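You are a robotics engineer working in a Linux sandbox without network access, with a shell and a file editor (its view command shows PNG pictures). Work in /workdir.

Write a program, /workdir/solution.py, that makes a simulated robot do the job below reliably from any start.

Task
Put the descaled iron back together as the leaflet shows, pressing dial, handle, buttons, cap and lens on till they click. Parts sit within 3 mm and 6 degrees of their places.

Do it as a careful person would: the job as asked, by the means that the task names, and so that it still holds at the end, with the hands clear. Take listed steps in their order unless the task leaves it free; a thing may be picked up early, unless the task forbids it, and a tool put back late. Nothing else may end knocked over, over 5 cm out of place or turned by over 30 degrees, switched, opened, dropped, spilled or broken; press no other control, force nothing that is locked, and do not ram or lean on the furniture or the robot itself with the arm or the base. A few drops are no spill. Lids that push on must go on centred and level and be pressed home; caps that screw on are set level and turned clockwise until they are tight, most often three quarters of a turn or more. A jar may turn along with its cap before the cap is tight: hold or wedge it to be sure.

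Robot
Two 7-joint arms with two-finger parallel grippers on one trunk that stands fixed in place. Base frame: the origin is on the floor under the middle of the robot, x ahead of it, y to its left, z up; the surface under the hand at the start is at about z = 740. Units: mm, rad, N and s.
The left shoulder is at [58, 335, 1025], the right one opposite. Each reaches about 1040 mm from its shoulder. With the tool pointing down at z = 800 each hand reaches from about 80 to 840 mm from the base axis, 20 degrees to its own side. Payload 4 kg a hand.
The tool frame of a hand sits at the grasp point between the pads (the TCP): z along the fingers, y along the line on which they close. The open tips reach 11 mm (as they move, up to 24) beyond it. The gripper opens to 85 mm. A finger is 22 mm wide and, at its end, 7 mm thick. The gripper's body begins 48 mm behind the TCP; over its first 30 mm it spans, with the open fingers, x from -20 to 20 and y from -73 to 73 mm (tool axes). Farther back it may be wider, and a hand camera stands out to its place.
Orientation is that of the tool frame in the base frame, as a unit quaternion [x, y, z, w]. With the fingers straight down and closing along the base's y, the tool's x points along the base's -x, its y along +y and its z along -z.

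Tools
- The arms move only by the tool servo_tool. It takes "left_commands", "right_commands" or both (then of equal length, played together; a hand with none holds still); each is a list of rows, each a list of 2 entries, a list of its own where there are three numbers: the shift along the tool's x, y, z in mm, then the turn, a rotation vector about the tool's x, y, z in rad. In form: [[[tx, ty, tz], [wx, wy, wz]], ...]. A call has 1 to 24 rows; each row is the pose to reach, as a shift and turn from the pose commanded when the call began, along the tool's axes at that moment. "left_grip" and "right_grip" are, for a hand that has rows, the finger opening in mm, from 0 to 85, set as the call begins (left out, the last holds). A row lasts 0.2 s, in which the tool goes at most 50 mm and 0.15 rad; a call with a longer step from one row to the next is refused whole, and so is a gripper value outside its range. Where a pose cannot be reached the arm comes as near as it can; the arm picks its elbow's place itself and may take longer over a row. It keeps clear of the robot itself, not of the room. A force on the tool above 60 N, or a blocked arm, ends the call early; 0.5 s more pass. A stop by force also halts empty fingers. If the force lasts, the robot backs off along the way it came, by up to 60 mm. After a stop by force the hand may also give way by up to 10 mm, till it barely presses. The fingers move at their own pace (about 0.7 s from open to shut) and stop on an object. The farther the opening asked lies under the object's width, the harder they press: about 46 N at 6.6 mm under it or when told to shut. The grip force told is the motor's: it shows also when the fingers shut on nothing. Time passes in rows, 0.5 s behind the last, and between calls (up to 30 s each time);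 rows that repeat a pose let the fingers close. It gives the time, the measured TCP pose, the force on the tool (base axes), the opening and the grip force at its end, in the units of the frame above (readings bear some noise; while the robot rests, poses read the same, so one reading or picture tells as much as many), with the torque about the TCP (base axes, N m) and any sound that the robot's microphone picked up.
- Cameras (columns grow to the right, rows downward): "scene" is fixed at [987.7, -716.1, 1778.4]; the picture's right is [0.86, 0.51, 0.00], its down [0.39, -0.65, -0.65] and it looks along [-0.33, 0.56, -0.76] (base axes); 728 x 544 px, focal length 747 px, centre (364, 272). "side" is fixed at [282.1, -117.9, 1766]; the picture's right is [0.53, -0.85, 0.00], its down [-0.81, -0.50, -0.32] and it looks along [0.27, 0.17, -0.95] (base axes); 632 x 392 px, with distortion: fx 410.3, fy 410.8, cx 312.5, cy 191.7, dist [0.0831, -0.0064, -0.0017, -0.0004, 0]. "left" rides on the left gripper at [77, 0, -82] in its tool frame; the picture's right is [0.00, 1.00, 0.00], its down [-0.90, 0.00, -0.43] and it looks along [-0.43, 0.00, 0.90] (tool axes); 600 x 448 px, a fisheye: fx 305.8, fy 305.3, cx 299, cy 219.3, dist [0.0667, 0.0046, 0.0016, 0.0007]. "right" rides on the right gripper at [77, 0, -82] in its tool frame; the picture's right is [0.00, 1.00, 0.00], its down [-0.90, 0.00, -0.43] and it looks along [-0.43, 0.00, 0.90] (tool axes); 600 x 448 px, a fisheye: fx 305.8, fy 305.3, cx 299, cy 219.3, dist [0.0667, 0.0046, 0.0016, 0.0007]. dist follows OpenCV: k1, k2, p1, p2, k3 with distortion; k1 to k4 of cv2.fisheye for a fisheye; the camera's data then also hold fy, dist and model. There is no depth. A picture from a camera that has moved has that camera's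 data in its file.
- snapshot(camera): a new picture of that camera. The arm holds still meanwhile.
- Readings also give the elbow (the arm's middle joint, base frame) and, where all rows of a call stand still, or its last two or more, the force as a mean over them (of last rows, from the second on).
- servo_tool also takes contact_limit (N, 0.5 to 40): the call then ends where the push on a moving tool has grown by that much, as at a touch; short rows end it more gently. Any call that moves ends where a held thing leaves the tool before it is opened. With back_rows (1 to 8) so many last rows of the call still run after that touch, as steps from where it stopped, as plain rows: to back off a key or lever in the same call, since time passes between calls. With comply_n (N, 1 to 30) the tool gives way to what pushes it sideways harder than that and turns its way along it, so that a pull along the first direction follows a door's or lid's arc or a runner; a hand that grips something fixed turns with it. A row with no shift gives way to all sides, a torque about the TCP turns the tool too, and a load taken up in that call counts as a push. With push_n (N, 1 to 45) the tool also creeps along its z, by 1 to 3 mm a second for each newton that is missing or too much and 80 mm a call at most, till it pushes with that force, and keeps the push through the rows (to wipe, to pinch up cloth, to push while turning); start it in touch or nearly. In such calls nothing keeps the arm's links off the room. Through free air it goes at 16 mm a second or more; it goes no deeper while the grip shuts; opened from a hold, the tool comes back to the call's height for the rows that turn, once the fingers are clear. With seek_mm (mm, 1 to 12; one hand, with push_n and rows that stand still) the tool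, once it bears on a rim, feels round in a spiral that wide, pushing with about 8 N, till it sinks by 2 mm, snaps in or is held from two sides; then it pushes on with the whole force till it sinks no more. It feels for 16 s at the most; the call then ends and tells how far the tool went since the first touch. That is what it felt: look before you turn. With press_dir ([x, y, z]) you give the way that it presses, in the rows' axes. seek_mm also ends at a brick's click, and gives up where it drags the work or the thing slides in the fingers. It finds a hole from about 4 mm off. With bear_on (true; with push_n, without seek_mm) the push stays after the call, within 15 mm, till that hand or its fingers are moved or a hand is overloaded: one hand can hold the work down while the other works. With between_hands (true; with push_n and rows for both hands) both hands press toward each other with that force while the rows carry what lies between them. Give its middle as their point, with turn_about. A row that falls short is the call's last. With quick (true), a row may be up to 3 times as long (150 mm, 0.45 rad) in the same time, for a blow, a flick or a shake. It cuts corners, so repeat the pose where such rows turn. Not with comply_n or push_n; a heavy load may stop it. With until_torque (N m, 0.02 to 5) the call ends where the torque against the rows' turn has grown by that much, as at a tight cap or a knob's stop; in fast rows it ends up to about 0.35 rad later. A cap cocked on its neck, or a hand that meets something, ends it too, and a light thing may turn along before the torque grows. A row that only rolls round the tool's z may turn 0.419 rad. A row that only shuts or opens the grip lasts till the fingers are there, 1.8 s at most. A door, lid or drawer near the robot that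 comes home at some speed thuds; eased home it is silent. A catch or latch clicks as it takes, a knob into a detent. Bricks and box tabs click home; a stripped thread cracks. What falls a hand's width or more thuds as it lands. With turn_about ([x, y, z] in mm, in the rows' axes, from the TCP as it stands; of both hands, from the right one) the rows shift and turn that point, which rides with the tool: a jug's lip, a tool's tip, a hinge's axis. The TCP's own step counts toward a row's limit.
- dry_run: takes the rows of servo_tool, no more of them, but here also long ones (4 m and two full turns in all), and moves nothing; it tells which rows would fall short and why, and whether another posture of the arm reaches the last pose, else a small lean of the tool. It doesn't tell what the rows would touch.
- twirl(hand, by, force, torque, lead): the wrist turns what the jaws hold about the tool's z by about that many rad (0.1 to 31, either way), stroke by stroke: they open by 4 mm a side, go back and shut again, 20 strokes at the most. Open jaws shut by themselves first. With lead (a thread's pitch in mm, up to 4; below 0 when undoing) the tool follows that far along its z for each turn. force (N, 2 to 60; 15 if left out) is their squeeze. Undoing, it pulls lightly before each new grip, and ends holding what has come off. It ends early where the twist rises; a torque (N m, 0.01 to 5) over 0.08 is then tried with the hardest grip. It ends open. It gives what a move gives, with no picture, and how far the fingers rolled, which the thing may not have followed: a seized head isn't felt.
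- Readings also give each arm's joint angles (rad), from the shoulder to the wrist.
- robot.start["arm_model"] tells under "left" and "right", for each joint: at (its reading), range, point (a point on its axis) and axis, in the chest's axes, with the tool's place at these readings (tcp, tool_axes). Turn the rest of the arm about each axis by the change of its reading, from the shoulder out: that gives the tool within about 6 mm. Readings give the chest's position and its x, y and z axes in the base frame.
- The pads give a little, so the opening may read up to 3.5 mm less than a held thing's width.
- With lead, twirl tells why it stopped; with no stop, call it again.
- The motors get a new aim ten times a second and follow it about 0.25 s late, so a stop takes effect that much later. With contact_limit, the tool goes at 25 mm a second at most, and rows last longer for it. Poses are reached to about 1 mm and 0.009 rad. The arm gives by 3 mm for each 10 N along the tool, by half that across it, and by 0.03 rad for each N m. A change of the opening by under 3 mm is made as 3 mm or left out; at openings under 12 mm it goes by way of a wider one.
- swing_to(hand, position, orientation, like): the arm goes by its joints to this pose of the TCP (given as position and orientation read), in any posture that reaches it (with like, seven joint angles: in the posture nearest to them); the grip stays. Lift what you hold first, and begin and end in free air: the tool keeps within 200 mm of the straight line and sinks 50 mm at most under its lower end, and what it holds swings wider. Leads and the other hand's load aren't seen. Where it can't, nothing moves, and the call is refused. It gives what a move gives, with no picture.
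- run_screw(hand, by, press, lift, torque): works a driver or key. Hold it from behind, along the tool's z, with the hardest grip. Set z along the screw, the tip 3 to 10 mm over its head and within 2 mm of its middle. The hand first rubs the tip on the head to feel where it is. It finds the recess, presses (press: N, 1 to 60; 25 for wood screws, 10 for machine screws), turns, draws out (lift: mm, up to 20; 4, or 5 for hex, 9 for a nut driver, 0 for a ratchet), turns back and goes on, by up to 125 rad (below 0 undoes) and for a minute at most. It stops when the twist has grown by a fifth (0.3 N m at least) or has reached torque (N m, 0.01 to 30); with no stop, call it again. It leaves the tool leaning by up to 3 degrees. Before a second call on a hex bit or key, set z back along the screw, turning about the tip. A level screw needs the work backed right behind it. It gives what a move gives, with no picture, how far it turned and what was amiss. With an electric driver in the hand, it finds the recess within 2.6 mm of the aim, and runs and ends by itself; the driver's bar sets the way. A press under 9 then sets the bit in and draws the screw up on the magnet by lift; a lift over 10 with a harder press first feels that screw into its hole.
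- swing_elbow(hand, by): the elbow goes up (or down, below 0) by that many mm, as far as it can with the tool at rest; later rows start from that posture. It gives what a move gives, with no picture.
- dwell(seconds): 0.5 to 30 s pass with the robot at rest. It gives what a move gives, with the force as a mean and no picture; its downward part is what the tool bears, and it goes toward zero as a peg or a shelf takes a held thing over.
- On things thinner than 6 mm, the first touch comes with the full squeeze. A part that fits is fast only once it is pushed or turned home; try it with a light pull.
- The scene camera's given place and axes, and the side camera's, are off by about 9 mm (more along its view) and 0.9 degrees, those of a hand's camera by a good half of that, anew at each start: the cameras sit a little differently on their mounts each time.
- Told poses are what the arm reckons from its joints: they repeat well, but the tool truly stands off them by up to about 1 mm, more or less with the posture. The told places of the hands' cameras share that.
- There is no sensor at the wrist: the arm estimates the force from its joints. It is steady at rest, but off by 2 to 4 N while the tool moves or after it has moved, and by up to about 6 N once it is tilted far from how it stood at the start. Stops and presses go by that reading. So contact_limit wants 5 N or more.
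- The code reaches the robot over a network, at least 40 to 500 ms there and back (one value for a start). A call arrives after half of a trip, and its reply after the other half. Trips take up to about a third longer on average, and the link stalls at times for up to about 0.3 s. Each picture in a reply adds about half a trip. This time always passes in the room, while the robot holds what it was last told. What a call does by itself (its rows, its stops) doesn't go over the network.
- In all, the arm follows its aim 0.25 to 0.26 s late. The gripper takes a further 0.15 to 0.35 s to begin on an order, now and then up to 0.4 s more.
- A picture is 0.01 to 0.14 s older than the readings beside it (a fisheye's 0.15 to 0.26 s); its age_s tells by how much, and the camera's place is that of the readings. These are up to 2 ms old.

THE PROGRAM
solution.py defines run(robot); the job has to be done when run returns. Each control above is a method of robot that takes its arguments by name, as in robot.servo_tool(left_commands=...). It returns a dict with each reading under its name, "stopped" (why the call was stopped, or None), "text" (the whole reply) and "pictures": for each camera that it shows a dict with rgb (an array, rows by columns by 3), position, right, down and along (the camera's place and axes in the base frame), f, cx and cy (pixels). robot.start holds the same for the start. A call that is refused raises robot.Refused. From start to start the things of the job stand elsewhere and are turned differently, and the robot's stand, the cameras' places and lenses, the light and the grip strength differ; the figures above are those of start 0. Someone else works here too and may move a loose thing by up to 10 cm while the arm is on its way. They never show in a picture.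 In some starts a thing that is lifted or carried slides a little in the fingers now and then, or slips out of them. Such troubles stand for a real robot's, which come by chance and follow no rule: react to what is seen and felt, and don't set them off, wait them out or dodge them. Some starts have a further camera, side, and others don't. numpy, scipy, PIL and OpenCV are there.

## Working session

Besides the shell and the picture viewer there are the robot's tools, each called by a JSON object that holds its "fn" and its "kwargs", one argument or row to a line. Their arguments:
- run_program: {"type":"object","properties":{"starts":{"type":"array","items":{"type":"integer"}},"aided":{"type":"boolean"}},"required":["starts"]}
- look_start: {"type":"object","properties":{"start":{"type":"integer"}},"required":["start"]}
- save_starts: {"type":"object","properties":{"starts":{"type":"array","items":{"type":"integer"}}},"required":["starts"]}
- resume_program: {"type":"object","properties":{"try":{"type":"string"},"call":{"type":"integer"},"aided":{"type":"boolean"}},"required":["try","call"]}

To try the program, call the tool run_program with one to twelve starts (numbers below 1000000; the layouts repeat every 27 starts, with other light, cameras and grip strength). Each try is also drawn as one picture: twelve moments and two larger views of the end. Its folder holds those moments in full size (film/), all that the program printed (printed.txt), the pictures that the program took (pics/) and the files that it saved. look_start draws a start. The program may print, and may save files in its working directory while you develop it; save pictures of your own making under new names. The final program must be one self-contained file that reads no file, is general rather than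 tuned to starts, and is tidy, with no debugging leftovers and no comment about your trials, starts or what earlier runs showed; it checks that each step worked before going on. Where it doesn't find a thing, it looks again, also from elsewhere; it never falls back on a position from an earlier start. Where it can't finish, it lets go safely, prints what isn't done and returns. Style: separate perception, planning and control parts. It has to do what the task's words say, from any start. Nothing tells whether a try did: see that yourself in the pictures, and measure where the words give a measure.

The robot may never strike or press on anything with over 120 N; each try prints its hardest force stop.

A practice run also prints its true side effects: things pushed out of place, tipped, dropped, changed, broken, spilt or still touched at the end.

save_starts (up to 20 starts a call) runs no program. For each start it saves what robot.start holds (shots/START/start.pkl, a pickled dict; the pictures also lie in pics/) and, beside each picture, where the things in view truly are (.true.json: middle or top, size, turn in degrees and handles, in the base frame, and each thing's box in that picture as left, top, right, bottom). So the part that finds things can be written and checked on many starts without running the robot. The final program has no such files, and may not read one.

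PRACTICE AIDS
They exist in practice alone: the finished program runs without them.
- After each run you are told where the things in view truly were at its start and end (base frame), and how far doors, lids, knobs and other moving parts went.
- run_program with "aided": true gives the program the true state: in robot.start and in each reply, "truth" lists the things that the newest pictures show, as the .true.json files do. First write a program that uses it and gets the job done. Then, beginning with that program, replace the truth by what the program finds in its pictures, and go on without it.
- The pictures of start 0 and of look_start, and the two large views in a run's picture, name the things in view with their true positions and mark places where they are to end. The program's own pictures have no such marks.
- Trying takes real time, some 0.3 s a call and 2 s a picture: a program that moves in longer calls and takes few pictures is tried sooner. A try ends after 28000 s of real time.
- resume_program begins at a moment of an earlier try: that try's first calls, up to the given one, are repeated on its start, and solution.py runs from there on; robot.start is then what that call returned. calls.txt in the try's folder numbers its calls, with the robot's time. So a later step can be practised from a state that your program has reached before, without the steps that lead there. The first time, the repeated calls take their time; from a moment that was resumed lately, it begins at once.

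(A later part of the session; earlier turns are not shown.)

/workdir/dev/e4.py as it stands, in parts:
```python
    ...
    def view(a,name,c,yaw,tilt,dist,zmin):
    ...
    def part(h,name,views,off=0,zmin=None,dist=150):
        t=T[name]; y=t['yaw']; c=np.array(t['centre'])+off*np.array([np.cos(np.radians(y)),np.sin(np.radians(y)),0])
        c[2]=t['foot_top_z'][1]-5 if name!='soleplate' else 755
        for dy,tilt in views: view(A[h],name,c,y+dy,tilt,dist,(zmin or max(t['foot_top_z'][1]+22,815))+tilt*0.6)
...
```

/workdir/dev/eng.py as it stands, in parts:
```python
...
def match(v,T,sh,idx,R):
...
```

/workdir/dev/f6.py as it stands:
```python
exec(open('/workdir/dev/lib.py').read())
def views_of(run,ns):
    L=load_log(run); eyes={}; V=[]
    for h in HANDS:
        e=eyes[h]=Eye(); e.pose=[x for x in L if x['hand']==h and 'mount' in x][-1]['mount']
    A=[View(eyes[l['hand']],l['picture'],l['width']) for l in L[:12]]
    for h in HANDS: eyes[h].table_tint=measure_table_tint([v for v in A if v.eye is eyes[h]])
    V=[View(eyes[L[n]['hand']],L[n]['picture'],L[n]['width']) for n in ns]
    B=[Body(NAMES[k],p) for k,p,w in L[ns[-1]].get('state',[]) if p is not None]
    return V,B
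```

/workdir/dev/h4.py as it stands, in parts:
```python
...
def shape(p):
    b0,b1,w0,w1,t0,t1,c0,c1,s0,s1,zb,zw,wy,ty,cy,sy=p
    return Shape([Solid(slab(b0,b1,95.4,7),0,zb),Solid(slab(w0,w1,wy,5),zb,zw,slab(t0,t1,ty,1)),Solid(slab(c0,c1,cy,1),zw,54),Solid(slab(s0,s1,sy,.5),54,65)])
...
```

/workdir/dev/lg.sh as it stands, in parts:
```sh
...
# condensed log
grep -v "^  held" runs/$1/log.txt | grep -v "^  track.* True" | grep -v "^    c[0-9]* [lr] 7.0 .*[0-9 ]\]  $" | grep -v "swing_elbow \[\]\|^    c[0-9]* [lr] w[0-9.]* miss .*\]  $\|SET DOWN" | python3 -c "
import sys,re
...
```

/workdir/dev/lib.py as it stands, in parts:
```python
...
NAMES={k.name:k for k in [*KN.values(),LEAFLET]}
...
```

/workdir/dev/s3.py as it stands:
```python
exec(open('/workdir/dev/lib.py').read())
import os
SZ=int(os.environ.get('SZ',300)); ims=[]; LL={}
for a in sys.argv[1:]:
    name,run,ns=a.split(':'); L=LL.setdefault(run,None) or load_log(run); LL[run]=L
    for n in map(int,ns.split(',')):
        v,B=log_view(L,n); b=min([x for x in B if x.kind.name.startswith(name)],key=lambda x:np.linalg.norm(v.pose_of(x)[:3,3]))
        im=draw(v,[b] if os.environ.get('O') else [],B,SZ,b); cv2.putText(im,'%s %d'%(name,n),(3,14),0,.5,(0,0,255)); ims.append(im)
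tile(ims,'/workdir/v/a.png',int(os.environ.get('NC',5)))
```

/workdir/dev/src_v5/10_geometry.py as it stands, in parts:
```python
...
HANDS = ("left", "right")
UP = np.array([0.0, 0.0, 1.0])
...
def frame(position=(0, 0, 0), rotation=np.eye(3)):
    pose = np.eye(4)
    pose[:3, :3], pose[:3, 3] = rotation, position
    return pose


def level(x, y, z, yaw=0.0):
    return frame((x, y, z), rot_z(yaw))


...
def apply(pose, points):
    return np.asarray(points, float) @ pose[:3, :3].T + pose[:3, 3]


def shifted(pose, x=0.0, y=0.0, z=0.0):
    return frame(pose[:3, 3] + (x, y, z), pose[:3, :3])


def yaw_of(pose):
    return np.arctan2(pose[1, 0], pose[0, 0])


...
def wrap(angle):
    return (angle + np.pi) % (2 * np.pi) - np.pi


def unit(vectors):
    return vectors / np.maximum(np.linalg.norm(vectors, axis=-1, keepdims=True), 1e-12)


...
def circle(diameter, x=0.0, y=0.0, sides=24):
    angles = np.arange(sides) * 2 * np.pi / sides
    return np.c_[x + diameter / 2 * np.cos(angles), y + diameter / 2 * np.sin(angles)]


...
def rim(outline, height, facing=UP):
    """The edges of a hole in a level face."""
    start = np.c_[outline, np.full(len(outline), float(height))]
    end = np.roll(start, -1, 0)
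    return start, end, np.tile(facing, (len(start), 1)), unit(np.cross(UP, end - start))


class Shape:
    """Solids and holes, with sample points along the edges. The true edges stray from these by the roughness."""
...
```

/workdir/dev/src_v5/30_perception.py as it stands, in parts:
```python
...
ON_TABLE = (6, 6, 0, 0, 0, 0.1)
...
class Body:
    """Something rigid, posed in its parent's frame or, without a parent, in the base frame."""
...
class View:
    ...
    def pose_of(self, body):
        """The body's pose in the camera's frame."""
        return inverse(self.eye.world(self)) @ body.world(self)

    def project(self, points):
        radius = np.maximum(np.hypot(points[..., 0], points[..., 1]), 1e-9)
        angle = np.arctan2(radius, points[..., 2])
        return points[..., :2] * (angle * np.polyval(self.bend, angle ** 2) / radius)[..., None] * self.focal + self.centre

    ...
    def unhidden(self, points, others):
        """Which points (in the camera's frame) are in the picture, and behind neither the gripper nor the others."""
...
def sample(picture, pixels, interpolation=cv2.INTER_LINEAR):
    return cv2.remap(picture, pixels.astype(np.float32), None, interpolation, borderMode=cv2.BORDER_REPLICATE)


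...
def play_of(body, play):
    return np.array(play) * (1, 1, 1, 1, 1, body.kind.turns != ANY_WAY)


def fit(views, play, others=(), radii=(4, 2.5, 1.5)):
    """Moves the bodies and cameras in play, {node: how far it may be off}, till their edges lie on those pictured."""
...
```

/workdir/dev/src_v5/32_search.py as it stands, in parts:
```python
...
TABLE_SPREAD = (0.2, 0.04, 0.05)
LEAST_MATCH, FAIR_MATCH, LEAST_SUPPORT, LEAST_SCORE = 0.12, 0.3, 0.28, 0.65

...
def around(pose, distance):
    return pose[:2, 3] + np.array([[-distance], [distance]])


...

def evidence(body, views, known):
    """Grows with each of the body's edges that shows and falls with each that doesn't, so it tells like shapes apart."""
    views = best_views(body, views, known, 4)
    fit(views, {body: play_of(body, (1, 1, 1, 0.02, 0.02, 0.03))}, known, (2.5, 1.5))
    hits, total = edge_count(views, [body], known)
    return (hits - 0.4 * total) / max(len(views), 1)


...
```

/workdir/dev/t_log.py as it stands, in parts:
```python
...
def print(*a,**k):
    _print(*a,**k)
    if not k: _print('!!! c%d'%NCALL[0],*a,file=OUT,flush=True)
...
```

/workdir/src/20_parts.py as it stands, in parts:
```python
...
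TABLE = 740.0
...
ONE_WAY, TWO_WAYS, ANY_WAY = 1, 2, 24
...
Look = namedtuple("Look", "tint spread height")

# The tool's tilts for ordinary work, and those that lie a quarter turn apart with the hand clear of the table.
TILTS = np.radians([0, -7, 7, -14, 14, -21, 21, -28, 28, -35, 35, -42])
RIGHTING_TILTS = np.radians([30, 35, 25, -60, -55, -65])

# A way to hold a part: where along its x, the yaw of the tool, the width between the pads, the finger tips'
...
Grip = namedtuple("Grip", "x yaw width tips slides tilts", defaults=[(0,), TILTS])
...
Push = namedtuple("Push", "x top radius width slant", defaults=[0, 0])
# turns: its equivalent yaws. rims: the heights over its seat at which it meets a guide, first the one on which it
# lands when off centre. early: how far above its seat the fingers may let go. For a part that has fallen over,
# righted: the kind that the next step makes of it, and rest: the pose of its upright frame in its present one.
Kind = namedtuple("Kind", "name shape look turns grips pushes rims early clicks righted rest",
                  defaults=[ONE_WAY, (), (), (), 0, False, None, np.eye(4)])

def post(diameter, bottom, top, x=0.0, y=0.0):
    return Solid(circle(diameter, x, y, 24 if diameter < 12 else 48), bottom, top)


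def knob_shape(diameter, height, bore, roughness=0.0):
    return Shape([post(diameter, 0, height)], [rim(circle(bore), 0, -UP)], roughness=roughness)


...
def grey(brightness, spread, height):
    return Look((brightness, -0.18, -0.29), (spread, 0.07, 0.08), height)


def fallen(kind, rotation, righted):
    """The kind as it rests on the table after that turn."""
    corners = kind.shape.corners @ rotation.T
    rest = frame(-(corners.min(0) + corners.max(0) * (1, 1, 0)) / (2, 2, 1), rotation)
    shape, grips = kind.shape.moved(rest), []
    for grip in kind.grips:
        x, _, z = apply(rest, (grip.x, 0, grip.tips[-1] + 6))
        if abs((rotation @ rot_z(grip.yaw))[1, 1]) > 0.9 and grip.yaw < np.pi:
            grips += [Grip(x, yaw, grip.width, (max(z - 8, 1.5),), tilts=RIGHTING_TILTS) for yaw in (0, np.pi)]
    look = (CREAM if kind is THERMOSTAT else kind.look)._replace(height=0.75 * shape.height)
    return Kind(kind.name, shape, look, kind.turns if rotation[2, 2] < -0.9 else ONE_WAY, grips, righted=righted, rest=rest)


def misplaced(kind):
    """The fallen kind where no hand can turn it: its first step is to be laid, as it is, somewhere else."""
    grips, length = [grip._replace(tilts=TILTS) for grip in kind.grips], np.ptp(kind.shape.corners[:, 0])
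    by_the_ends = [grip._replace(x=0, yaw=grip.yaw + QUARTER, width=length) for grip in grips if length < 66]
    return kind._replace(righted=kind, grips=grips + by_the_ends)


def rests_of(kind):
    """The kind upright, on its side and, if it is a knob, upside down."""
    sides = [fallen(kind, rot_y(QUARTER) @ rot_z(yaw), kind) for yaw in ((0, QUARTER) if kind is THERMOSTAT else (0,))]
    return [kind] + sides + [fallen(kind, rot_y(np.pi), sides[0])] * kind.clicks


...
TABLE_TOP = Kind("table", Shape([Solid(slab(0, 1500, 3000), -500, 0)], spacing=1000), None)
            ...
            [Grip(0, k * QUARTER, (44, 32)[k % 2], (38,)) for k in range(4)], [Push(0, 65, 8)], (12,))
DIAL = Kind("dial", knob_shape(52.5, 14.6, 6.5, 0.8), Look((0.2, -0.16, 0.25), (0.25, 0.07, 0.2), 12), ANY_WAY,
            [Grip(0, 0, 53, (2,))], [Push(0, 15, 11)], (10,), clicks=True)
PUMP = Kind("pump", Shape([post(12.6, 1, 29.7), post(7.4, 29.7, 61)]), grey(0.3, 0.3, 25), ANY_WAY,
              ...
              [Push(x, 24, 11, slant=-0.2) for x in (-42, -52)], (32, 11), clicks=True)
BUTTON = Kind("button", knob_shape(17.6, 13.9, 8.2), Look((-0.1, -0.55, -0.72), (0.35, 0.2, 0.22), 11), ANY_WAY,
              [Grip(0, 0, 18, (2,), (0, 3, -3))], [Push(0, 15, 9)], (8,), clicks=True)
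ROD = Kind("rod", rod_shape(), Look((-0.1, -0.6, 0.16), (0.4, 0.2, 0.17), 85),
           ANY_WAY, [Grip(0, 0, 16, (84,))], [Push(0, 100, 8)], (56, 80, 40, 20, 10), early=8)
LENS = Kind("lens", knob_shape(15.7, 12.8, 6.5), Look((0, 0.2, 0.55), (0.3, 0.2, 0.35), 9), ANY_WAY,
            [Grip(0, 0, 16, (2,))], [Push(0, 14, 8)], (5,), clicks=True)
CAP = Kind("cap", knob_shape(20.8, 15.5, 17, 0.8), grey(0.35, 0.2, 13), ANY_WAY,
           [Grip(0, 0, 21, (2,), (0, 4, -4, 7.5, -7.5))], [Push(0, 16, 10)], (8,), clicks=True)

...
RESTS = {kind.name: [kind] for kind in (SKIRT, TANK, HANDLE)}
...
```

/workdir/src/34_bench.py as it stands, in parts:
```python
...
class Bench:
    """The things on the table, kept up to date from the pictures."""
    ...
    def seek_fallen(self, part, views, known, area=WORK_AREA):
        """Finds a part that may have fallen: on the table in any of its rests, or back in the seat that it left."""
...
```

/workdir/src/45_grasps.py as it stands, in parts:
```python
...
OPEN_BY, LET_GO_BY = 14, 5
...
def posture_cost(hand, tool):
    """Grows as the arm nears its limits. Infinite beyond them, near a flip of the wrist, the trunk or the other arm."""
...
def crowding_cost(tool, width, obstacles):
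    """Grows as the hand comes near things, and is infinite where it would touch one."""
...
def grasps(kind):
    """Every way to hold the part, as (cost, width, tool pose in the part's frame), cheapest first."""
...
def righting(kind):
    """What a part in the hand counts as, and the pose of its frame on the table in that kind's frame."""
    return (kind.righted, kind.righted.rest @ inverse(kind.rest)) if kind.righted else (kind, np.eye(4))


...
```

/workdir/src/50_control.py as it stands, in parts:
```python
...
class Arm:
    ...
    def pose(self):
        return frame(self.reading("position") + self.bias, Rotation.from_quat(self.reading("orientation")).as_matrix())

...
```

View /workdir/v/a.png

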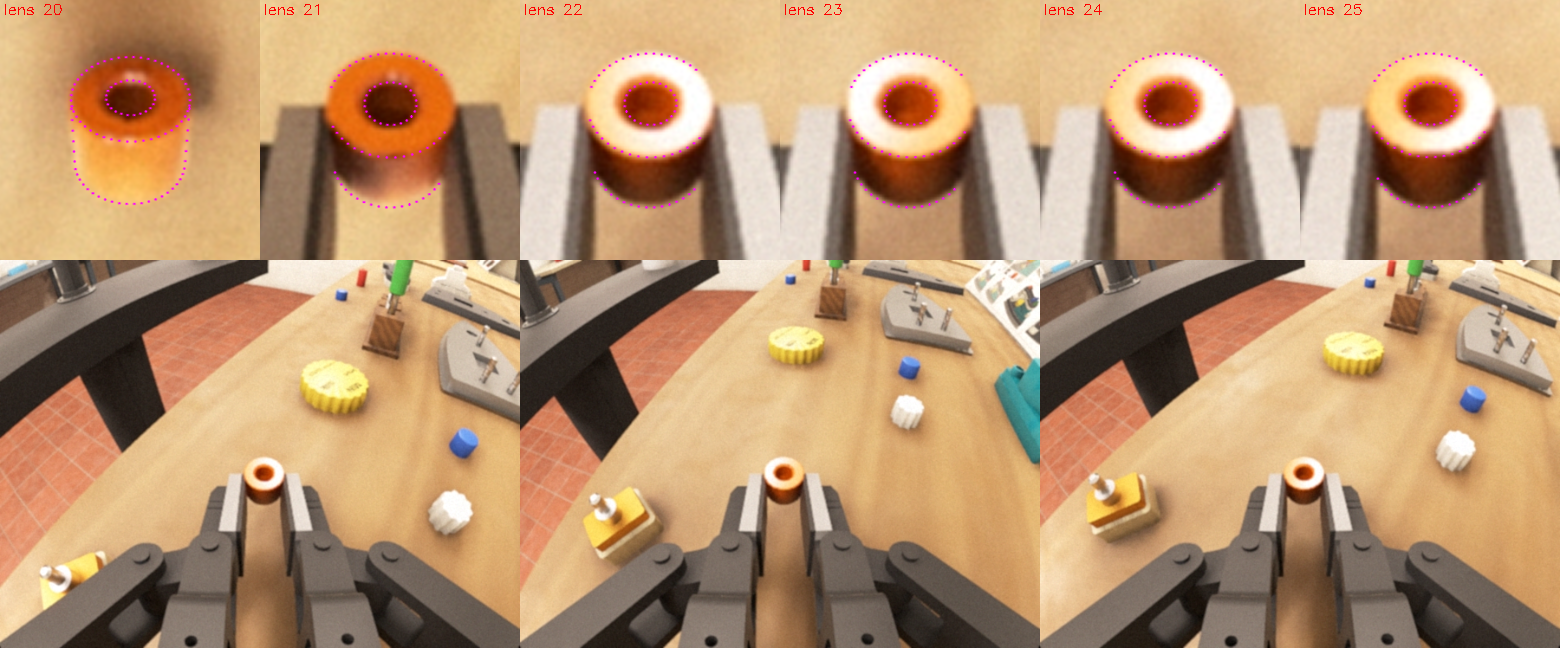

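```bash
cd /workdir; for f in runs/0[12]*/log.txt; do awk -v f=$f '/^##/{last=$2} /^!!!.*held thing/{print f, last}' $f; done | sort | uniq | awk '{printf "%s %s; ", $1, $2}' | sed 's/runs\///g; s/\/log.txt//g'; echo; cat > dev/r2.py <<'E'
exec(open('/workdir/dev/f6.py').read())
def why(kind,pose,obst):
    for (cost,width,grasp),hand in product(grasps(kind),HANDS):
        t=pose@grasp; pc=posture_cost(hand,t)
        if pc<np.inf: print(hand,'tilt%.0f'%np.degrees(np.arcsin(-t[2,0])),'w',width,'pc%.1f %.1f'%(pc,posture_cost(hand,shifted(t,z=45))),[(o.kind.name,round(c,1)) for o in obst if (c:=crowding_cost(t,min(width+OPEN_BY,85),[o]))>0])
T=Body(TABLE_TOP,frame((0,0,TABLE)))
V,B=views_of('030_start11',[105]); b=[x for x in B if x.kind.name=='thermostat'][0]; O=[x for x in B if x is not b]+[T]; print(b.pose[:3,3],b.kind.grips); why(b.kind,b.pose,O)
held,ch=righting(b.kind)
for (cost,width,grasp) in grasps(b.kind):
    t=level(530,-70,TABLE)@ch@grasp; print('tilt%.0f'%np.degrees(np.arcsin(-t[2,0])),'zdown %.2f'%t[2,2],[round(crowding_cost(shifted(t,z=h),width+5,[T]),1) for h in (0,2,4,6,8,10,12)])
V,B=views_of('030_start11',[55]); b=[x for x in B if x.kind.name=='cap'][0]; O=[x for x in B if x is not b]+[T]; print(b.pose[:3,3],b.kind.name,b.kind.shape.height); why(b.kind,b.pose,O); print('mis'); why(misplaced(b.kind),b.pose,O)
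E
python3 dev/r2.py
```

```text
018_start3 tank; 024_start10 skirt; 024_start12 heel; 025_start6 ; 027_start4 cap; 027_start7 skirt; 027_start9 handle; 027_start9 skirt; 029_start10 seal#1; 029_start11 lens; 
[529.68 -68.11 740.  ] [Grip(x=np.float64(-7.0), yaw=0, width=36, tips=(np.float64(5.0500000000000025),), slides=(0,), tilts=array([ 0.52,  0.61,  0.44, -1.05, -0.96, -1.13])), Grip(x=np.float64(-7.0), yaw=3.141592653589793, width=36, tips=(np.float64(5.0500000000000025),), slides=(0,), tilts=array([ 0.52,  0.61,  0.44, -1.05, -0.96, -1.13]))]
left tilt25 w 36 pc9.8 inf [('rack', np.float64(0.1)), ('table', np.float64(0.2))]
right tilt25 w 36 pc0.2 0.2 [('rack', np.float64(0.1)), ('table', np.float64(0.2))]
left tilt25 w 36 pc0.4 0.4 [('rack', inf), ('rod', inf), ('table', np.float64(0.2))]
right tilt25 w 36 pc0.1 0.1 [('rack', inf), ('rod', inf), ('table', np.float64(0.2))]
right tilt30 w 36 pc0.2 0.2 [('rack', np.float64(0.1)), ('table', np.float64(0.2))]
left tilt30 w 36 pc0.4 0.4 [('rack', inf), ('pump', np.float64(0.0)), ('rod', inf), ('table', np.float64(0.2))]
right tilt30 w 36 pc0.1 0.1 [('rack', inf), ('pump', np.float64(0.0)), ('rod', inf), ('table', np.float64(0.2))]
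right tilt35 w 36 pc0.2 0.2 [('rack', np.float64(0.1)), ('table', np.float64(0.2))]
left tilt35 w 36 pc0.4 0.4 [('rack', inf), ('pump', np.float64(6.0)), ('rod', inf), ('table', np.float64(0.2))]
right tilt35 w 36 pc0.1 0.1 [('rack', inf), ('pump', np.float64(6.0)), ('rod', inf), ('table', np.float64(0.2))]
left tilt-55 w 36 pc5.8 3.5 [('rack', inf), ('pump', inf), ('pump', inf), ('rod', inf), ('table', np.float64(0.3))]
right tilt-55 w 36 pc8.6 7.3 [('rack', inf), ('pump', inf), ('pump', inf), ('rod', inf), ('table', np.float64(0.3))]
right tilt-55 w 36 pc8.5 5.9 [('table', np.float64(0.3))]
left tilt-60 w 36 pc8.2 5.8 [('soleplate', np.float64(0.3)), ('rack', inf), ('pump', inf), ('pump', inf), ('rod', inf), ('table', np.float64(0.3))]
right tilt-60 w 36 pc10.6 7.9 [('table', np.float64(0.3))]
left tilt-65 w 36 pc10.5 8.1 [('soleplate', np.float64(2.1)), ('rack', inf), ('pump', inf), ('pump', inf), ('rod', inf), ('table', np.float64(0.5))]
tilt65 zdown 0.42 [inf, inf, inf, inf, inf, inf, inf]
tilt-65 zdown -0.42 [inf, np.float64(13.8), np.float64(5.0), np.float64(1.8), np.float64(0.2), 0.0, 0.0]
tilt60 zdown 0.50 [inf, inf, inf, inf, inf, inf, inf]
tilt-60 zdown -0.50 [inf, np.float64(14.5), np.float64(5.1), np.float64(1.9), np.float64(0.2), 0.0, 0.0]
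tilt55 zdown 0.57 [inf, inf, inf, inf, inf, inf, inf]
tilt-55 zdown -0.57 [inf, np.float64(13.9), np.float64(5.0), np.float64(1.8), np.float64(0.2), 0.0, 0.0]
tilt35 zdown -0.82 [inf, np.float64(7.1), np.float64(3.1), np.float64(0.4), np.float64(0.0), 0.0, 0.0]
tilt-35 zdown 0.82 [inf, inf, inf, inf, inf, inf, inf]
tilt30 zdown -0.87 [inf, np.float64(5.8), np.float64(2.3), np.float64(0.2), 0.0, 0.0, 0.0]
tilt-30 zdown 0.87 [inf, inf, inf, inf, inf, inf, inf]
tilt25 zdown -0.91 [np.float64(11.5), np.float64(4.6), np.float64(1.5), np.float64(0.1), 0.0, 0.0, 0.0]
tilt-25 zdown 0.91 [inf, inf, inf, inf, inf, inf, inf]
[ 800.29 -183.24  740.  ] cap 20.800000000000004
mis
right tilt-7 w 15.5 pc8.9 10.3 [('leaflet', inf), ('table', np.float64(4.5))]
right tilt-14 w 15.5 pc1.0 1.5 [('leaflet', inf), ('table', np.float64(4.5))]
right tilt-21 w 15.5 pc0.0 0.0 [('leaflet', np.float64(20.0)), ('table', np.float64(4.5))]
right tilt-28 w 15.5 pc0.0 0.0 [('leaflet', np.float64(10.2)), ('table', np.float64(4.6))]
```

```bash
cd /workdir; cp -r src dev/src_v6; cat > dev/sub.py <<'E'
def sub(f,a,b):
    p='/workdir/src/'+f; s=open(p).read(); assert s.count(a)==1,(f,s.count(a),a[:60]); open(p,'w').write(s.replace(a,b))
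E
cat > dev/h1.py <<'E'
exec(open('/workdir/dev/f6.py').read())
import re,os
BORE={'cap':15,'lens':6.5,'button':9,'dial':5.5}
def dark(body,view,known):
    up=RESTS[body.kind.name][0]; pose=view.pose_of(body)@body.kind.rest; bore=BORE[up.name]
    for z,sign in ((0,1),(up.shape.height,-1)):
        c=sign*unit(apply(pose,(0,0,z)))@pose[:3,2]
        if c>0.35:
            P=[apply(pose,np.c_[circle(d),np.full(24,z)]) for d in (0.5*bore,min(bore+6,bore/2+up.shape.reach))]
            if view.unhidden(np.vstack(P),known).mean()<.9: continue
            m,r=(np.log(sample(view.rgb,view.project(p)[None])[0].max(1)+.02) for p in P)
            return '%s%.1f:%.2f'%('ft'[sign<0],c,np.percentile(r,70)-np.percentile(m,30))
    return '-'
items=[]
for f in sorted(glob.glob('/workdir/runs/0[23][09]_start*/log.txt')):
    for l in open(f):
        m=re.match(r'  INSPECT \S+ -> (cap|lens|button|dial)(\S*) views \[([\d, ]+)\] \[(.*?)\] yaw(\S+) (.*) t\d+',l)
        if m: items.append((f.split('/')[-2],m[1],m[2],eval('['+m[3]+']'),list(map(float,m[4].split())),float(m[5]),eval(m[6])))
items+=[('027_start4','cap','#2',[169,189],[498,-390,740],0,None)]
for run,name,k,ns,xyz,yaw,tr in items:
    V,B=views_of(run,ns); b=min([x for x in B if x.kind.name==name],key=lambda x:np.linalg.norm(x.pose[:3,3]-xyz)); known=[x for x in B if x is not b]
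    c=Body(NAMES[name+k],level(*xyz,np.radians(yaw))); fit(V,{c:play_of(c,ON_TABLE)},known,(7,4,2))
    print(run,name+k,ns[0],tr and min(tr,key=lambda t:np.hypot(t[0][0]-xyz[0],t[0][1]-xyz[1]))[3],[dark(c,v,known) for v in V],flush=True)
E
python3 dev/h1.py
```

```text
029_start11 cap#1 45 90 ['t0.7:0.28', '-', 'f0.7:0.57', '-']
029_start11 cap#1 59 90 ['t0.7:0.25', '-', 'f0.7:0.71', '-']
029_start11 lens 73 0 ['t0.7:0.01', 't0.7:0.00', 't0.6:-0.02', 't0.7:0.01']
029_start2 button 49 0 ['t0.6:0.02', 't0.6:0.00', 't0.6:-0.01', 't0.6:0.00']
029_start3 lens#1 41 90 ['-', 'f0.7:0.92', '-', 't0.7:0.19']
029_start3 lens#1 55 90 ['-', 'f0.7:0.90', '-', 't0.7:0.22']
029_start3 dial#2 81 180 ['f0.9:1.02', 'f0.6:1.45', 'f0.6:1.71', 'f0.9:0.93']
029_start3 dial#1 89 90 ['f0.8:1.00', '-', 't0.7:0.06', '-']
029_start3 dial 97 0 ['t0.6:0.00', 't0.6:0.00', 't0.9:0.00', 't0.7:0.01']
030_start0 cap#1 16 90 ['-', 't0.7:0.21', '-']
030_start0 cap#1 36 90 ['-', 'f0.7:0.20', '-']
030_start0 cap#1 43 90 ['t0.4:0.10', '-', 'f0.7:0.68', '-']
030_start0 cap#1 51 90 ['f0.4:0.21', '-', 't0.7:0.33', '-']
030_start0 cap#2 59 0 ['f0.7:-0.01', 'f0.6:-0.01', 'f0.6:-0.01', 'f0.6:0.02']
030_start0 cap#1 67 90 ['-', 't0.7:0.15', '-', 'f0.6:0.45']
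030_start0 cap 75 0 ['t0.9:0.00', 't0.6:-0.02', 't0.9:-0.00', 't0.9:0.01']
030_start0 button#2 79 180 ['f0.6:1.72', 'f0.6:1.86', 'f0.6:1.51']
030_start0 button#1 86 90 ['-', 't0.7:0.17', '-']
030_start0 button#1 93 90 ['t0.4:0.28', '-', 'f0.7:1.25', '-']
030_start0 button#1 101 90 ['f0.4:0.10', '-', 't0.7:1.12', '-']
030_start0 button#2 109 180 ['f1.0:1.50', 'f0.7:1.80', 'f0.6:1.85', 'f0.6:1.03']
030_start0 button 117 0 ['t0.7:0.03', 't0.6:-0.00', 't0.8:-0.02', 't0.9:0.01']
030_start10 lens#1 16 90 ['t0.6:0.11', '-', 'f0.8:1.00']
030_start11 cap#1 39 90 ['-', '-']
030_start11 cap#1 51 90 ['-', '-', '-', 'f0.6:0.20']
030_start11 lens 84 0 ['t1.0:0.01', 't0.8:0.02']
030_start11 button 86 0 ['t0.6:0.03', 't0.6:-0.02', 't0.6:0.00', 't0.6:0.03']
030_start11 dial 90 0 ['t0.6:0.00', 't0.6:0.01', 't0.6:0.01']
030_start2 button#2 16 90 ['f0.7:1.05', 'f0.6:1.35', 'f0.5:1.72', 'f0.6:1.40']
030_start2 button 37 90 ['t0.6:1.27', 't0.6:1.49', 't0.6:1.70', 't0.9:1.10']
030_start3 lens#2 33 180 ['f0.6:0.48', 'f0.6:1.07', 'f0.9:1.26', 'f0.6:1.17']
030_start3 lens#1 41 90 ['-', 'f0.7:1.03', '-', 't0.7:0.18']
030_start3 lens 49 0 ['t0.6:0.00', 't0.6:0.00', 't0.8:0.00', 't0.6:0.01']
030_start3 cap#1 53 90 ['f0.7:0.58', '-', 't0.5:0.20', '-']
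030_start3 cap#2 61 0 ['f0.6:0.00', 'f0.6:-0.00', 'f0.6:0.00', 'f0.6:0.01']
030_start3 cap#1 69 90 ['t0.7:0.17', '-', 'f0.7:0.75', '-']
030_start3 cap#2 77 0 ['f0.6:0.00', 'f0.6:0.00', 'f0.6:0.00', 'f0.6:0.03']
030_start3 cap#2 85 0 ['f0.5:0.00', 'f0.6:0.00', 'f0.7:0.00', 'f0.6:-0.00']
030_start3 cap#1 93 90 ['t0.7:0.23', '-', 'f0.4:0.64', '-']
030_start3 cap#2 111 0 ['f0.7:0.00', 'f0.6:-0.00', 'f0.6:0.00', 'f0.6:0.01']
030_start3 cap#1 119 90 ['t0.7:0.25', '-', 'f0.4:0.72', '-']
030_start3 cap#2 127 0 ['f0.6:0.01', 'f0.6:0.00', 'f0.8:-0.00', 'f0.9:0.00']
030_start3 cap#1 135 90 ['f0.7:0.78', '-', 't0.5:0.23', '-']
030_start3 cap#2 143 0 ['f0.6:0.00', 'f0.6:-0.01', 'f0.8:-0.00', 'f0.9:0.00']
030_start3 cap#2 151 0 ['f0.5:0.01', 'f0.6:0.00', 'f0.9:0.00', 'f0.6:0.00']
027_start4 cap#2 169 None ['f0.9:1.48', 'f0.9:1.66']
```

```bash
cd /workdir; sed -i "s/return '%s%.1f:%.2f'%('ft'\[sign<0\],c,np.percentile(r,70)-np.percentile(m,30))/return '%s%.1f:%.2f %.2f %.2f'%('ft'[sign<0],c,np.percentile(r,50)-np.percentile(m,20),np.percentile(r,35)-np.percentile(m,20),np.percentile(r,60)-np.percentile(m,10))/; s/^for run,name,k,ns,xyz,yaw,tr in items:/for run,name,k,ns,xyz,yaw,tr in [i for i in items if i[2]=='#1' and i[1]!='dial']:/" dev/h1.py; python3 dev/h1.py;  O=1 SZ=200 NC=8 python3 dev/s3.py cap:030_start0:16,17,18,36,37,38,51,52,53,54 cap:030_start11:51,52,53,54,39,40
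```

```text
029_start11 cap#1 45 90 ['t0.7:0.21 -0.17 0.31', '-', 'f0.7:0.54 0.45 0.62', '-']
029_start11 cap#1 59 90 ['t0.7:0.11 -0.13 0.25', '-', 'f0.7:0.52 0.36 0.71', '-']
029_start3 lens#1 41 90 ['-', 'f0.7:0.92 0.85 1.00', '-', 't0.7:0.09 -0.01 0.20']
029_start3 lens#1 55 90 ['-', 'f0.7:0.93 0.88 1.00', '-', 't0.7:0.14 0.00 0.22']
030_start0 cap#1 16 90 ['-', 't0.7:0.12 -0.03 0.22', '-']
030_start0 cap#1 36 90 ['-', 'f0.7:0.19 0.02 0.26', '-']
030_start0 cap#1 43 90 ['t0.4:-0.03 -0.13 0.07', '-', 'f0.7:0.55 0.48 0.76', '-']
030_start0 cap#1 51 90 ['f0.4:0.20 0.13 0.26', '-', 't0.7:0.30 0.19 0.36', '-']
030_start0 cap#1 67 90 ['-', 't0.7:0.12 0.02 0.23', '-', 'f0.6:0.35 0.31 0.42']
030_start0 button#1 86 90 ['-', 't0.7:0.05 -0.07 0.22', '-']
030_start0 button#1 93 90 ['t0.4:0.04 -0.03 0.17', '-', 'f0.7:1.19 1.07 1.32', '-']
030_start0 button#1 101 90 ['f0.4:-0.15 -0.21 -0.02', '-', 't0.7:1.10 0.92 1.19', '-']
030_start10 lens#1 16 90 ['t0.6:0.09 -0.05 0.13', '-', 'f0.8:0.99 0.93 1.00']
030_start11 cap#1 39 90 ['-', '-']
030_start11 cap#1 51 90 ['-', '-', '-', 'f0.6:0.16 -0.10 0.24']
030_start3 lens#1 41 90 ['-', 'f0.7:1.08 1.03 1.12', '-', 't0.7:0.07 -0.06 0.18']
030_start3 cap#1 53 90 ['f0.7:0.32 0.20 0.49', '-', 't0.5:0.16 0.09 0.26', '-']
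030_start3 cap#1 69 90 ['t0.7:0.10 -0.04 0.18', '-', 'f0.7:0.82 0.75 1.24', '-']
030_start3 cap#1 93 90 ['t0.7:0.17 -0.03 0.30', '-', 'f0.4:0.61 0.50 0.68', '-']
030_start3 cap#1 119 90 ['t0.7:0.24 -0.07 0.31', '-', 'f0.4:0.63 0.58 0.69', '-']
030_start3 cap#1 135 90 ['f0.7:0.72 0.51 0.81', '-', 't0.5:0.18 0.07 0.29', '-']
```

View /workdir/v/a.png

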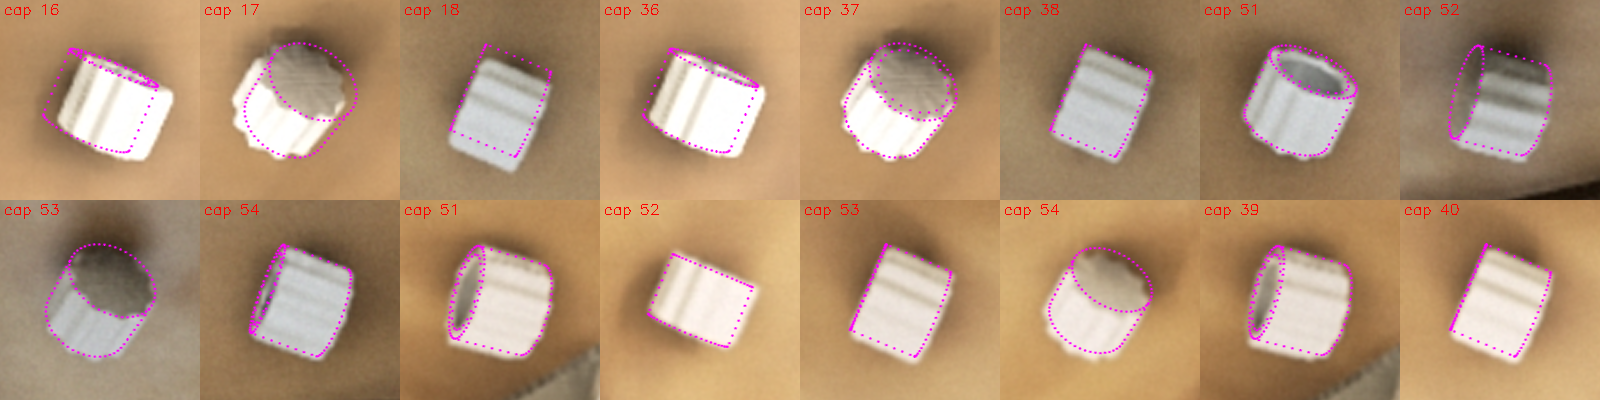

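```bash
cd /workdir; python3 - <<'E'
exec(open('dev/sub.py').read())
sub('20_parts.py','''# lands when off centre. early: how far above its seat the fingers may let go. For a part that has fallen over,
# righted: the kind that the next step makes of it, and rest: the pose of its upright frame in its present one.
Kind = namedtuple("Kind", "name shape look turns grips pushes rims early clicks righted rest",
                  defaults=[ONE_WAY, (), (), (), 0, False, None, np.eye(4)])''',
'''# lands when off centre. early: how far above its seat the fingers may let go. bore: the width of the hole in a knob's
# foot. For a part that has fallen over, righted: the kind that the next step makes of it, and rest: the pose of its
# upright frame in its present one.
Kind = namedtuple("Kind", "name shape look turns grips pushes rims early clicks bore righted rest",
                  defaults=[ONE_WAY, (), (), (), 0, False, 0, None, np.eye(4)])''')
sub('20_parts.py','''def knob_shape(diameter, height, bore, roughness=0.0):
    return Shape([post(diameter, 0, height)], [rim(circle(bore), 0, -UP)], roughness=roughness)
''','''def knob(name, diameter, height, bore, look, rims, slides=(0,), roughness=0.0):
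    """A round part that clicks onto a stem."""
    shape = Shape([post(diameter, 0, height)], [rim(circle(bore), 0, -UP)], roughness=roughness)
    grip, push = Grip(0, 0, round(diameter + 0.1), (2,), slides), Push(0, round(height + 0.75), min(round(diameter / 2), 11))
    return Kind(name, shape, look, ANY_WAY, [grip], [push], rims, clicks=True, bore=bore)
''')
sub('20_parts.py','''DIAL = Kind("dial", knob_shape(52.5, 14.6, 6.5, 0.8), Look((0.2, -0.16, 0.25), (0.25, 0.07, 0.2), 12), ANY_WAY,
            [Grip(0, 0, 53, (2,))], [Push(0, 15, 11)], (10,), clicks=True)''','''DIAL = knob("dial", 52.5, 14.6, 6, Look((0.2, -0.16, 0.25), (0.25, 0.07, 0.2), 12), (10,), roughness=0.8)''')
sub('20_parts.py','''BUTTON = Kind("button", knob_shape(17.6, 13.9, 8.2), Look((-0.1, -0.55, -0.72), (0.35, 0.2, 0.22), 11), ANY_WAY,
              [Grip(0, 0, 18, (2,), (0, 3, -3))], [Push(0, 15, 9)], (8,), clicks=True)''','''BUTTON = knob("button", 17.6, 13.9, 9, Look((-0.1, -0.55, -0.72), (0.35, 0.2, 0.22), 11), (8,), (0, 3, -3))''')
sub('20_parts.py','''LENS = Kind("lens", knob_shape(15.7, 12.8, 6.5), Look((0, 0.2, 0.55), (0.3, 0.2, 0.35), 9), ANY_WAY,
            [Grip(0, 0, 16, (2,))], [Push(0, 14, 8)], (5,), clicks=True)
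CAP = Kind("cap", knob_shape(20.8, 15.5, 17, 0.8), grey(0.35, 0.2, 13), ANY_WAY,
           [Grip(0, 0, 21, (2,), (0, 4, -4, 7.5, -7.5))], [Push(0, 16, 10)], (8,), clicks=True)''',
'''LENS = knob("lens", 15.7, 12.8, 6.5, Look((0, 0.2, 0.55), (0.3, 0.2, 0.35), 9), (5,))
CAP = knob("cap", 20.8, 15.5, 15, grey(0.35, 0.2, 13), (8,), (0, 4, -4, 7.5, -7.5), roughness=0.8)''')
sub('20_parts.py','''* kind.clicks''','''* (kind.bore > 0)''')
sub('20_parts.py','''# The tool's tilts for ordinary work, and those that lie a quarter turn apart with the hand clear of the table.
TILTS = np.radians([0, -7, 7, -14, 14, -21, 21, -28, 28, -35, 35, -42])
RIGHTING_TILTS = np.radians([30, 35, 25, -60, -55, -65])
''','''# The tool's tilts for ordinary work, and by its yaw those that keep the hand clear of the table when it rights a part.
TILTS = np.radians([0, -7, 7, -14, 14, -21, 21, -28, 28, -35, 35, -42])
RIGHTING_TILTS = {np.pi: np.radians([30, 35, 25]), 0: np.radians([-55, -60, -65])}
''')
sub('20_parts.py','''tilts=RIGHTING_TILTS) for yaw in (0, np.pi)]''','''tilts=tilts) for yaw, tilts in RIGHTING_TILTS.items()]''')
sub('20_parts.py','''    return Kind(kind.name, shape, look, kind.turns if rotation[2, 2] < -0.9 else ONE_WAY, grips, righted=righted, rest=rest)''',
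'''    turns = kind.turns if rotation[2, 2] < -0.9 else ONE_WAY
    return Kind(kind.name, shape, look, turns, grips, bore=kind.bore, righted=righted, rest=rest)''')
sub('32_search.py','''def evidence(body, views, known):''','''def wrong_end(body, view, known):
    """From 0 to 1: how clearly a knob shows a plain face where its bore should be, or a dark hole in its top."""
    shape, pose, bore = RESTS[body.kind.name][0].shape, view.pose_of(body) @ body.kind.rest, body.kind.bore
    for z, sign in ((0, 1), (shape.height, -1)):
        rings = [np.c_[circle(diameter), np.full(24, z)] for diameter in (bore / 2, min(bore + 6, bore / 2 + shape.reach))]
        rings = apply(pose, rings)
        if sign * unit(rings[0, 0]) @ pose[:3, 2] > 0.35 and view.unhidden(np.vstack(rings), known).all():
            middle, face = np.log(sample(view.rgb, view.project(rings)).max(-1) + 0.02)
            darkness = np.percentile(face, 40) - np.percentile(middle, 20)
            return np.clip(sign * (1 - darkness / BORE_DARKNESS), 0, 1)
    return 0


def evidence(body, views, known):''')
sub('32_search.py','''    return (hits - 0.4 * total) / max(len(views), 1)''','''    against = 0.4 * total + sum(15 * wrong_end(body, view, known) for view in views if body.kind.bore)
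    return (hits - against) / max(len(views), 1)''')
sub('32_search.py','''LEAST_MATCH, FAIR_MATCH''','''BORE_DARKNESS = 0.22
LEAST_MATCH, FAIR_MATCH''')
E
cat > dev/h2.py <<'E'
exec(open('/workdir/dev/f6.py').read())
import re,os
for k in (DIAL,BUTTON,LENS,CAP): print(k.grips[0][:5],k.pushes)
for n,R in RESTS.items():
    for k in R[1:]:
        print(n,[round((righting(k)[1]@g)[2,2],1) for _,_,g in grasps(k)],end=';')
print()
items=[]
for f in sorted(glob.glob('/workdir/runs/0[23][09]_start*/log.txt')):
    for l in open(f):
        m=re.match(r'  INSPECT \S+ -> (cap|lens|button|dial)(\S*) views \[([\d, ]+)\] \[(.*?)\] yaw(\S+) (.*) t\d+',l)
        if m: items.append((f.split('/')[-2],m[1],m[2],eval('['+m[3]+']'),list(map(float,m[4].split())),float(m[5]),eval(m[6])))
items+=[('027_start4','cap','#2',[169,189],[498,-390,740],0,None)]
_ev=evidence; W=[]
def evidence(b,v,k): r=_ev(b,v,k); W.append('%d:%.0f'%([x is b.kind for x in RESTS[b.kind.name]].index(True),r)); return r
for run,name,k,ns,xyz,yaw,tr in items:
    V,B=views_of(run,ns); b=min([x for x in B if x.kind.name==name],key=lambda x:np.linalg.norm(x.pose[:3,3]-xyz)); known=[x for x in B if x is not b]
    bench=Bench([]); c=Body(NAMES[name+k],level(*xyz,np.radians(yaw))); W.clear(); ok=bench.seek_fallen(c,V,known,around(c.pose,70))
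    print(run,name+k,ns[0],tr and min(tr,key=lambda t:np.hypot(t[0][0]-xyz[0],t[0][1]-xyz[1]))[3],ok,'->',[x is c.kind for x in RESTS[name]].index(True),'%.0f'%np.degrees(wrap(yaw_of(c.pose)-np.radians(yaw))),*W,flush=True)
E
python3 dev/h2.py
```

```text
(0, 0, 53, (2,), (0,)) [Push(x=0, top=15, radius=11, width=0, slant=0)]
(0, 0, 18, (2,), (0, 3, -3)) [Push(x=0, top=15, radius=9, width=0, slant=0)]
(0, 0, 16, (2,), (0,)) [Push(x=0, top=14, radius=8, width=0, slant=0)]
(0, 0, 21, (2,), (0, 4, -4, 7.5, -7.5)) [Push(x=0, top=16, radius=10, width=0, slant=0)]
thermostat [np.float64(-0.9), np.float64(-0.4), np.float64(-0.5), np.float64(-0.8), np.float64(-0.9), np.float64(-0.6)];thermostat [np.float64(-0.9), np.float64(-0.4), np.float64(-0.5), np.float64(-0.8), np.float64(-0.9), np.float64(-0.6)];seal [np.float64(-0.9), np.float64(-0.4), np.float64(-0.5), np.float64(-0.8), np.float64(-0.9), np.float64(-0.6)];heel rest [np.float64(-0.9), np.float64(-0.4), np.float64(-0.5), np.float64(-0.8), np.float64(-0.9), np.float64(-0.6)];dial [np.float64(-0.9), np.float64(-0.4), np.float64(-0.5), np.float64(-0.8), np.float64(-0.9), np.float64(-0.6)];dial [np.float64(-0.9), np.float64(-0.4), np.float64(-0.5), np.float64(-0.8), np.float64(-0.9), np.float64(-0.6)];pump [np.float64(-0.9), np.float64(-0.4), np.float64(-0.5), np.float64(-0.8), np.float64(-0.9), np.float64(-0.6)];button [np.float64(-0.9), np.float64(-0.4), np.float64(-0.5), np.float64(-0.8), np.float64(-0.9), np.float64(-0.6)];button [np.float64(-0.9), np.float64(-0.4), np.float64(-0.5), np.float64(-0.8), np.float64(-0.9), np.float64(-0.6)];rod [np.float64(-0.9), np.float64(-0.4), np.float64(-0.5), np.float64(-0.8), np.float64(-0.9), np.float64(-0.6)];lens [np.float64(-0.9), np.float64(-0.4), np.float64(-0.5), np.float64(-0.8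), np.float64(-0.9), np.float64(-0.6)];lens [np.float64(-0.9), np.float64(-0.4), np.float64(-0.5), np.float64(-0.8), np.float64(-0.9), np.float64(-0.6)];cap [np.float64(-0.9), np.float64(-0.4), np.float64(-0.5), np.float64(-0.8), np.float64(-0.9), np.float64(-0.6)];cap [np.float64(-0.9), np.float64(-0.4), np.float64(-0.5), np.float64(-0.8), np.float64(-0.9), np.float64(-0.6)];
029_start11 cap#1 45 90 True -> 1 -0 0:8 1:43 2:-6 1:32
029_start11 cap#1 59 90 True -> 1 0 0:4 1:40 2:-6 1:29
029_start11 lens 73 0 True -> 0 0 0:41 1:4 2:20 1:11
029_start2 button 49 0 True -> 0 0 0:39 1:1 2:16 1:3
029_start3 lens#1 41 90 True -> 1 -0 0:-5 1:30 2:-23 1:16
029_start3 lens#1 55 90 True -> 1 0 0:-10 1:29 2:-21 1:15
029_start3 dial#2 81 180 True -> 2 0 0:63 2:91
029_start3 dial#1 89 90 True -> 1 -0 1:84 1:63
029_start3 dial 97 0 True -> 0 0 0:85 1:-7 2:62 1:-8
030_start0 cap#1 16 90 True -> 1 -0 0:19 1:47 2:5 1:35
030_start0 cap#1 36 90 True -> 1 -180 0:20 1:46 2:4 1:46
030_start0 cap#1 43 90 True -> 1 1 0:12 1:46 2:-4 1:35
030_start0 cap#1 51 90 True -> 1 0 0:6 1:42 2:-6 1:31
030_start0 cap#2 59 0 True -> 0 0 0:38 1:5 2:15 1:2
030_start0 cap#1 67 90 True -> 1 -0 0:-6 1:43 2:-8 1:32
030_start0 cap 75 0 True -> 0 0 0:39 1:8 2:14 1:8
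030_start0 button#2 79 180 True -> 2 0 0:33 1:6 2:60 1:8
030_start0 button#1 86 90 True -> 1 -1 0:-10 1:36 2:-31 1:23
030_start0 button#1 93 90 True -> 1 0 0:-9 1:31 2:-28 1:19
030_start0 button#1 101 90 True -> 1 -180 0:-12 1:23 2:-33 1:19
030_start0 button#2 109 180 True -> 2 0 0:-5 1:-1 2:18 1:0
030_start0 button 117 0 True -> 0 0 0:44 1:-3 2:21 1:-10
030_start10 lens#1 16 90 True -> 1 -0 0:-13 1:20 2:-27 1:4
030_start11 cap#1 39 90 True -> 1 0 0:22 1:55 2:4 1:55
030_start11 cap#1 51 90 True -> 1 179 0:13 1:55 2:-6 1:45
030_start11 lens 84 0 True -> 0 0 0:44 1:17 2:15 1:5
030_start11 button 86 0 True -> 0 0 0:30 1:-14 2:6 1:-14
030_start11 dial 90 0 True -> 0 0 0:73 2:48
030_start2 button#2 16 90 True -> 2 0 0:5 1:4 2:25 1:3
030_start2 button 37 90 True -> 2 0 0:1 1:-16 2:18 1:-16
030_start3 lens#2 33 180 True -> 2 0 0:17 1:10 2:41 1:13
030_start3 lens#1 41 90 True -> 1 -0 0:-4 1:26 2:-22 1:16
030_start3 lens 49 0 True -> 0 0 0:25 1:10 2:5 1:10
030_start3 cap#1 53 90 True -> 1 -0 0:2 1:43 2:-13 1:33
030_start3 cap#2 61 0 True -> 0 0 0:42 1:22 2:24 1:21
030_start3 cap#1 69 90 True -> 1 -1 0:7 1:48 2:-10 1:32
030_start3 cap#2 77 0 True -> 0 0 0:42 1:22 2:25 1:17
030_start3 cap#2 85 0 True -> 0 0 0:41 1:17 2:26 1:16
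030_start3 cap#1 93 90 True -> 1 1 0:6 1:33 2:-12 1:46
030_start3 cap#2 111 0 True -> 0 0 0:41 1:17 2:22 1:20
030_start3 cap#1 119 90 True -> 1 0 0:4 1:48 2:-16 1:37
030_start3 cap#2 127 0 True -> 0 0 0:43 1:23 2:25 1:24
030_start3 cap#1 135 90 True -> 1 1 0:9 1:44 2:-11 1:33
030_start3 cap#2 143 0 True -> 0 0 0:44 1:26 2:25 1:16
030_start3 cap#2 151 0 True -> 0 0 0:44 1:21 2:27 1:14
027_start4 cap#2 169 None True -> 2 0 0:12 1:21 2:34 1:20
```

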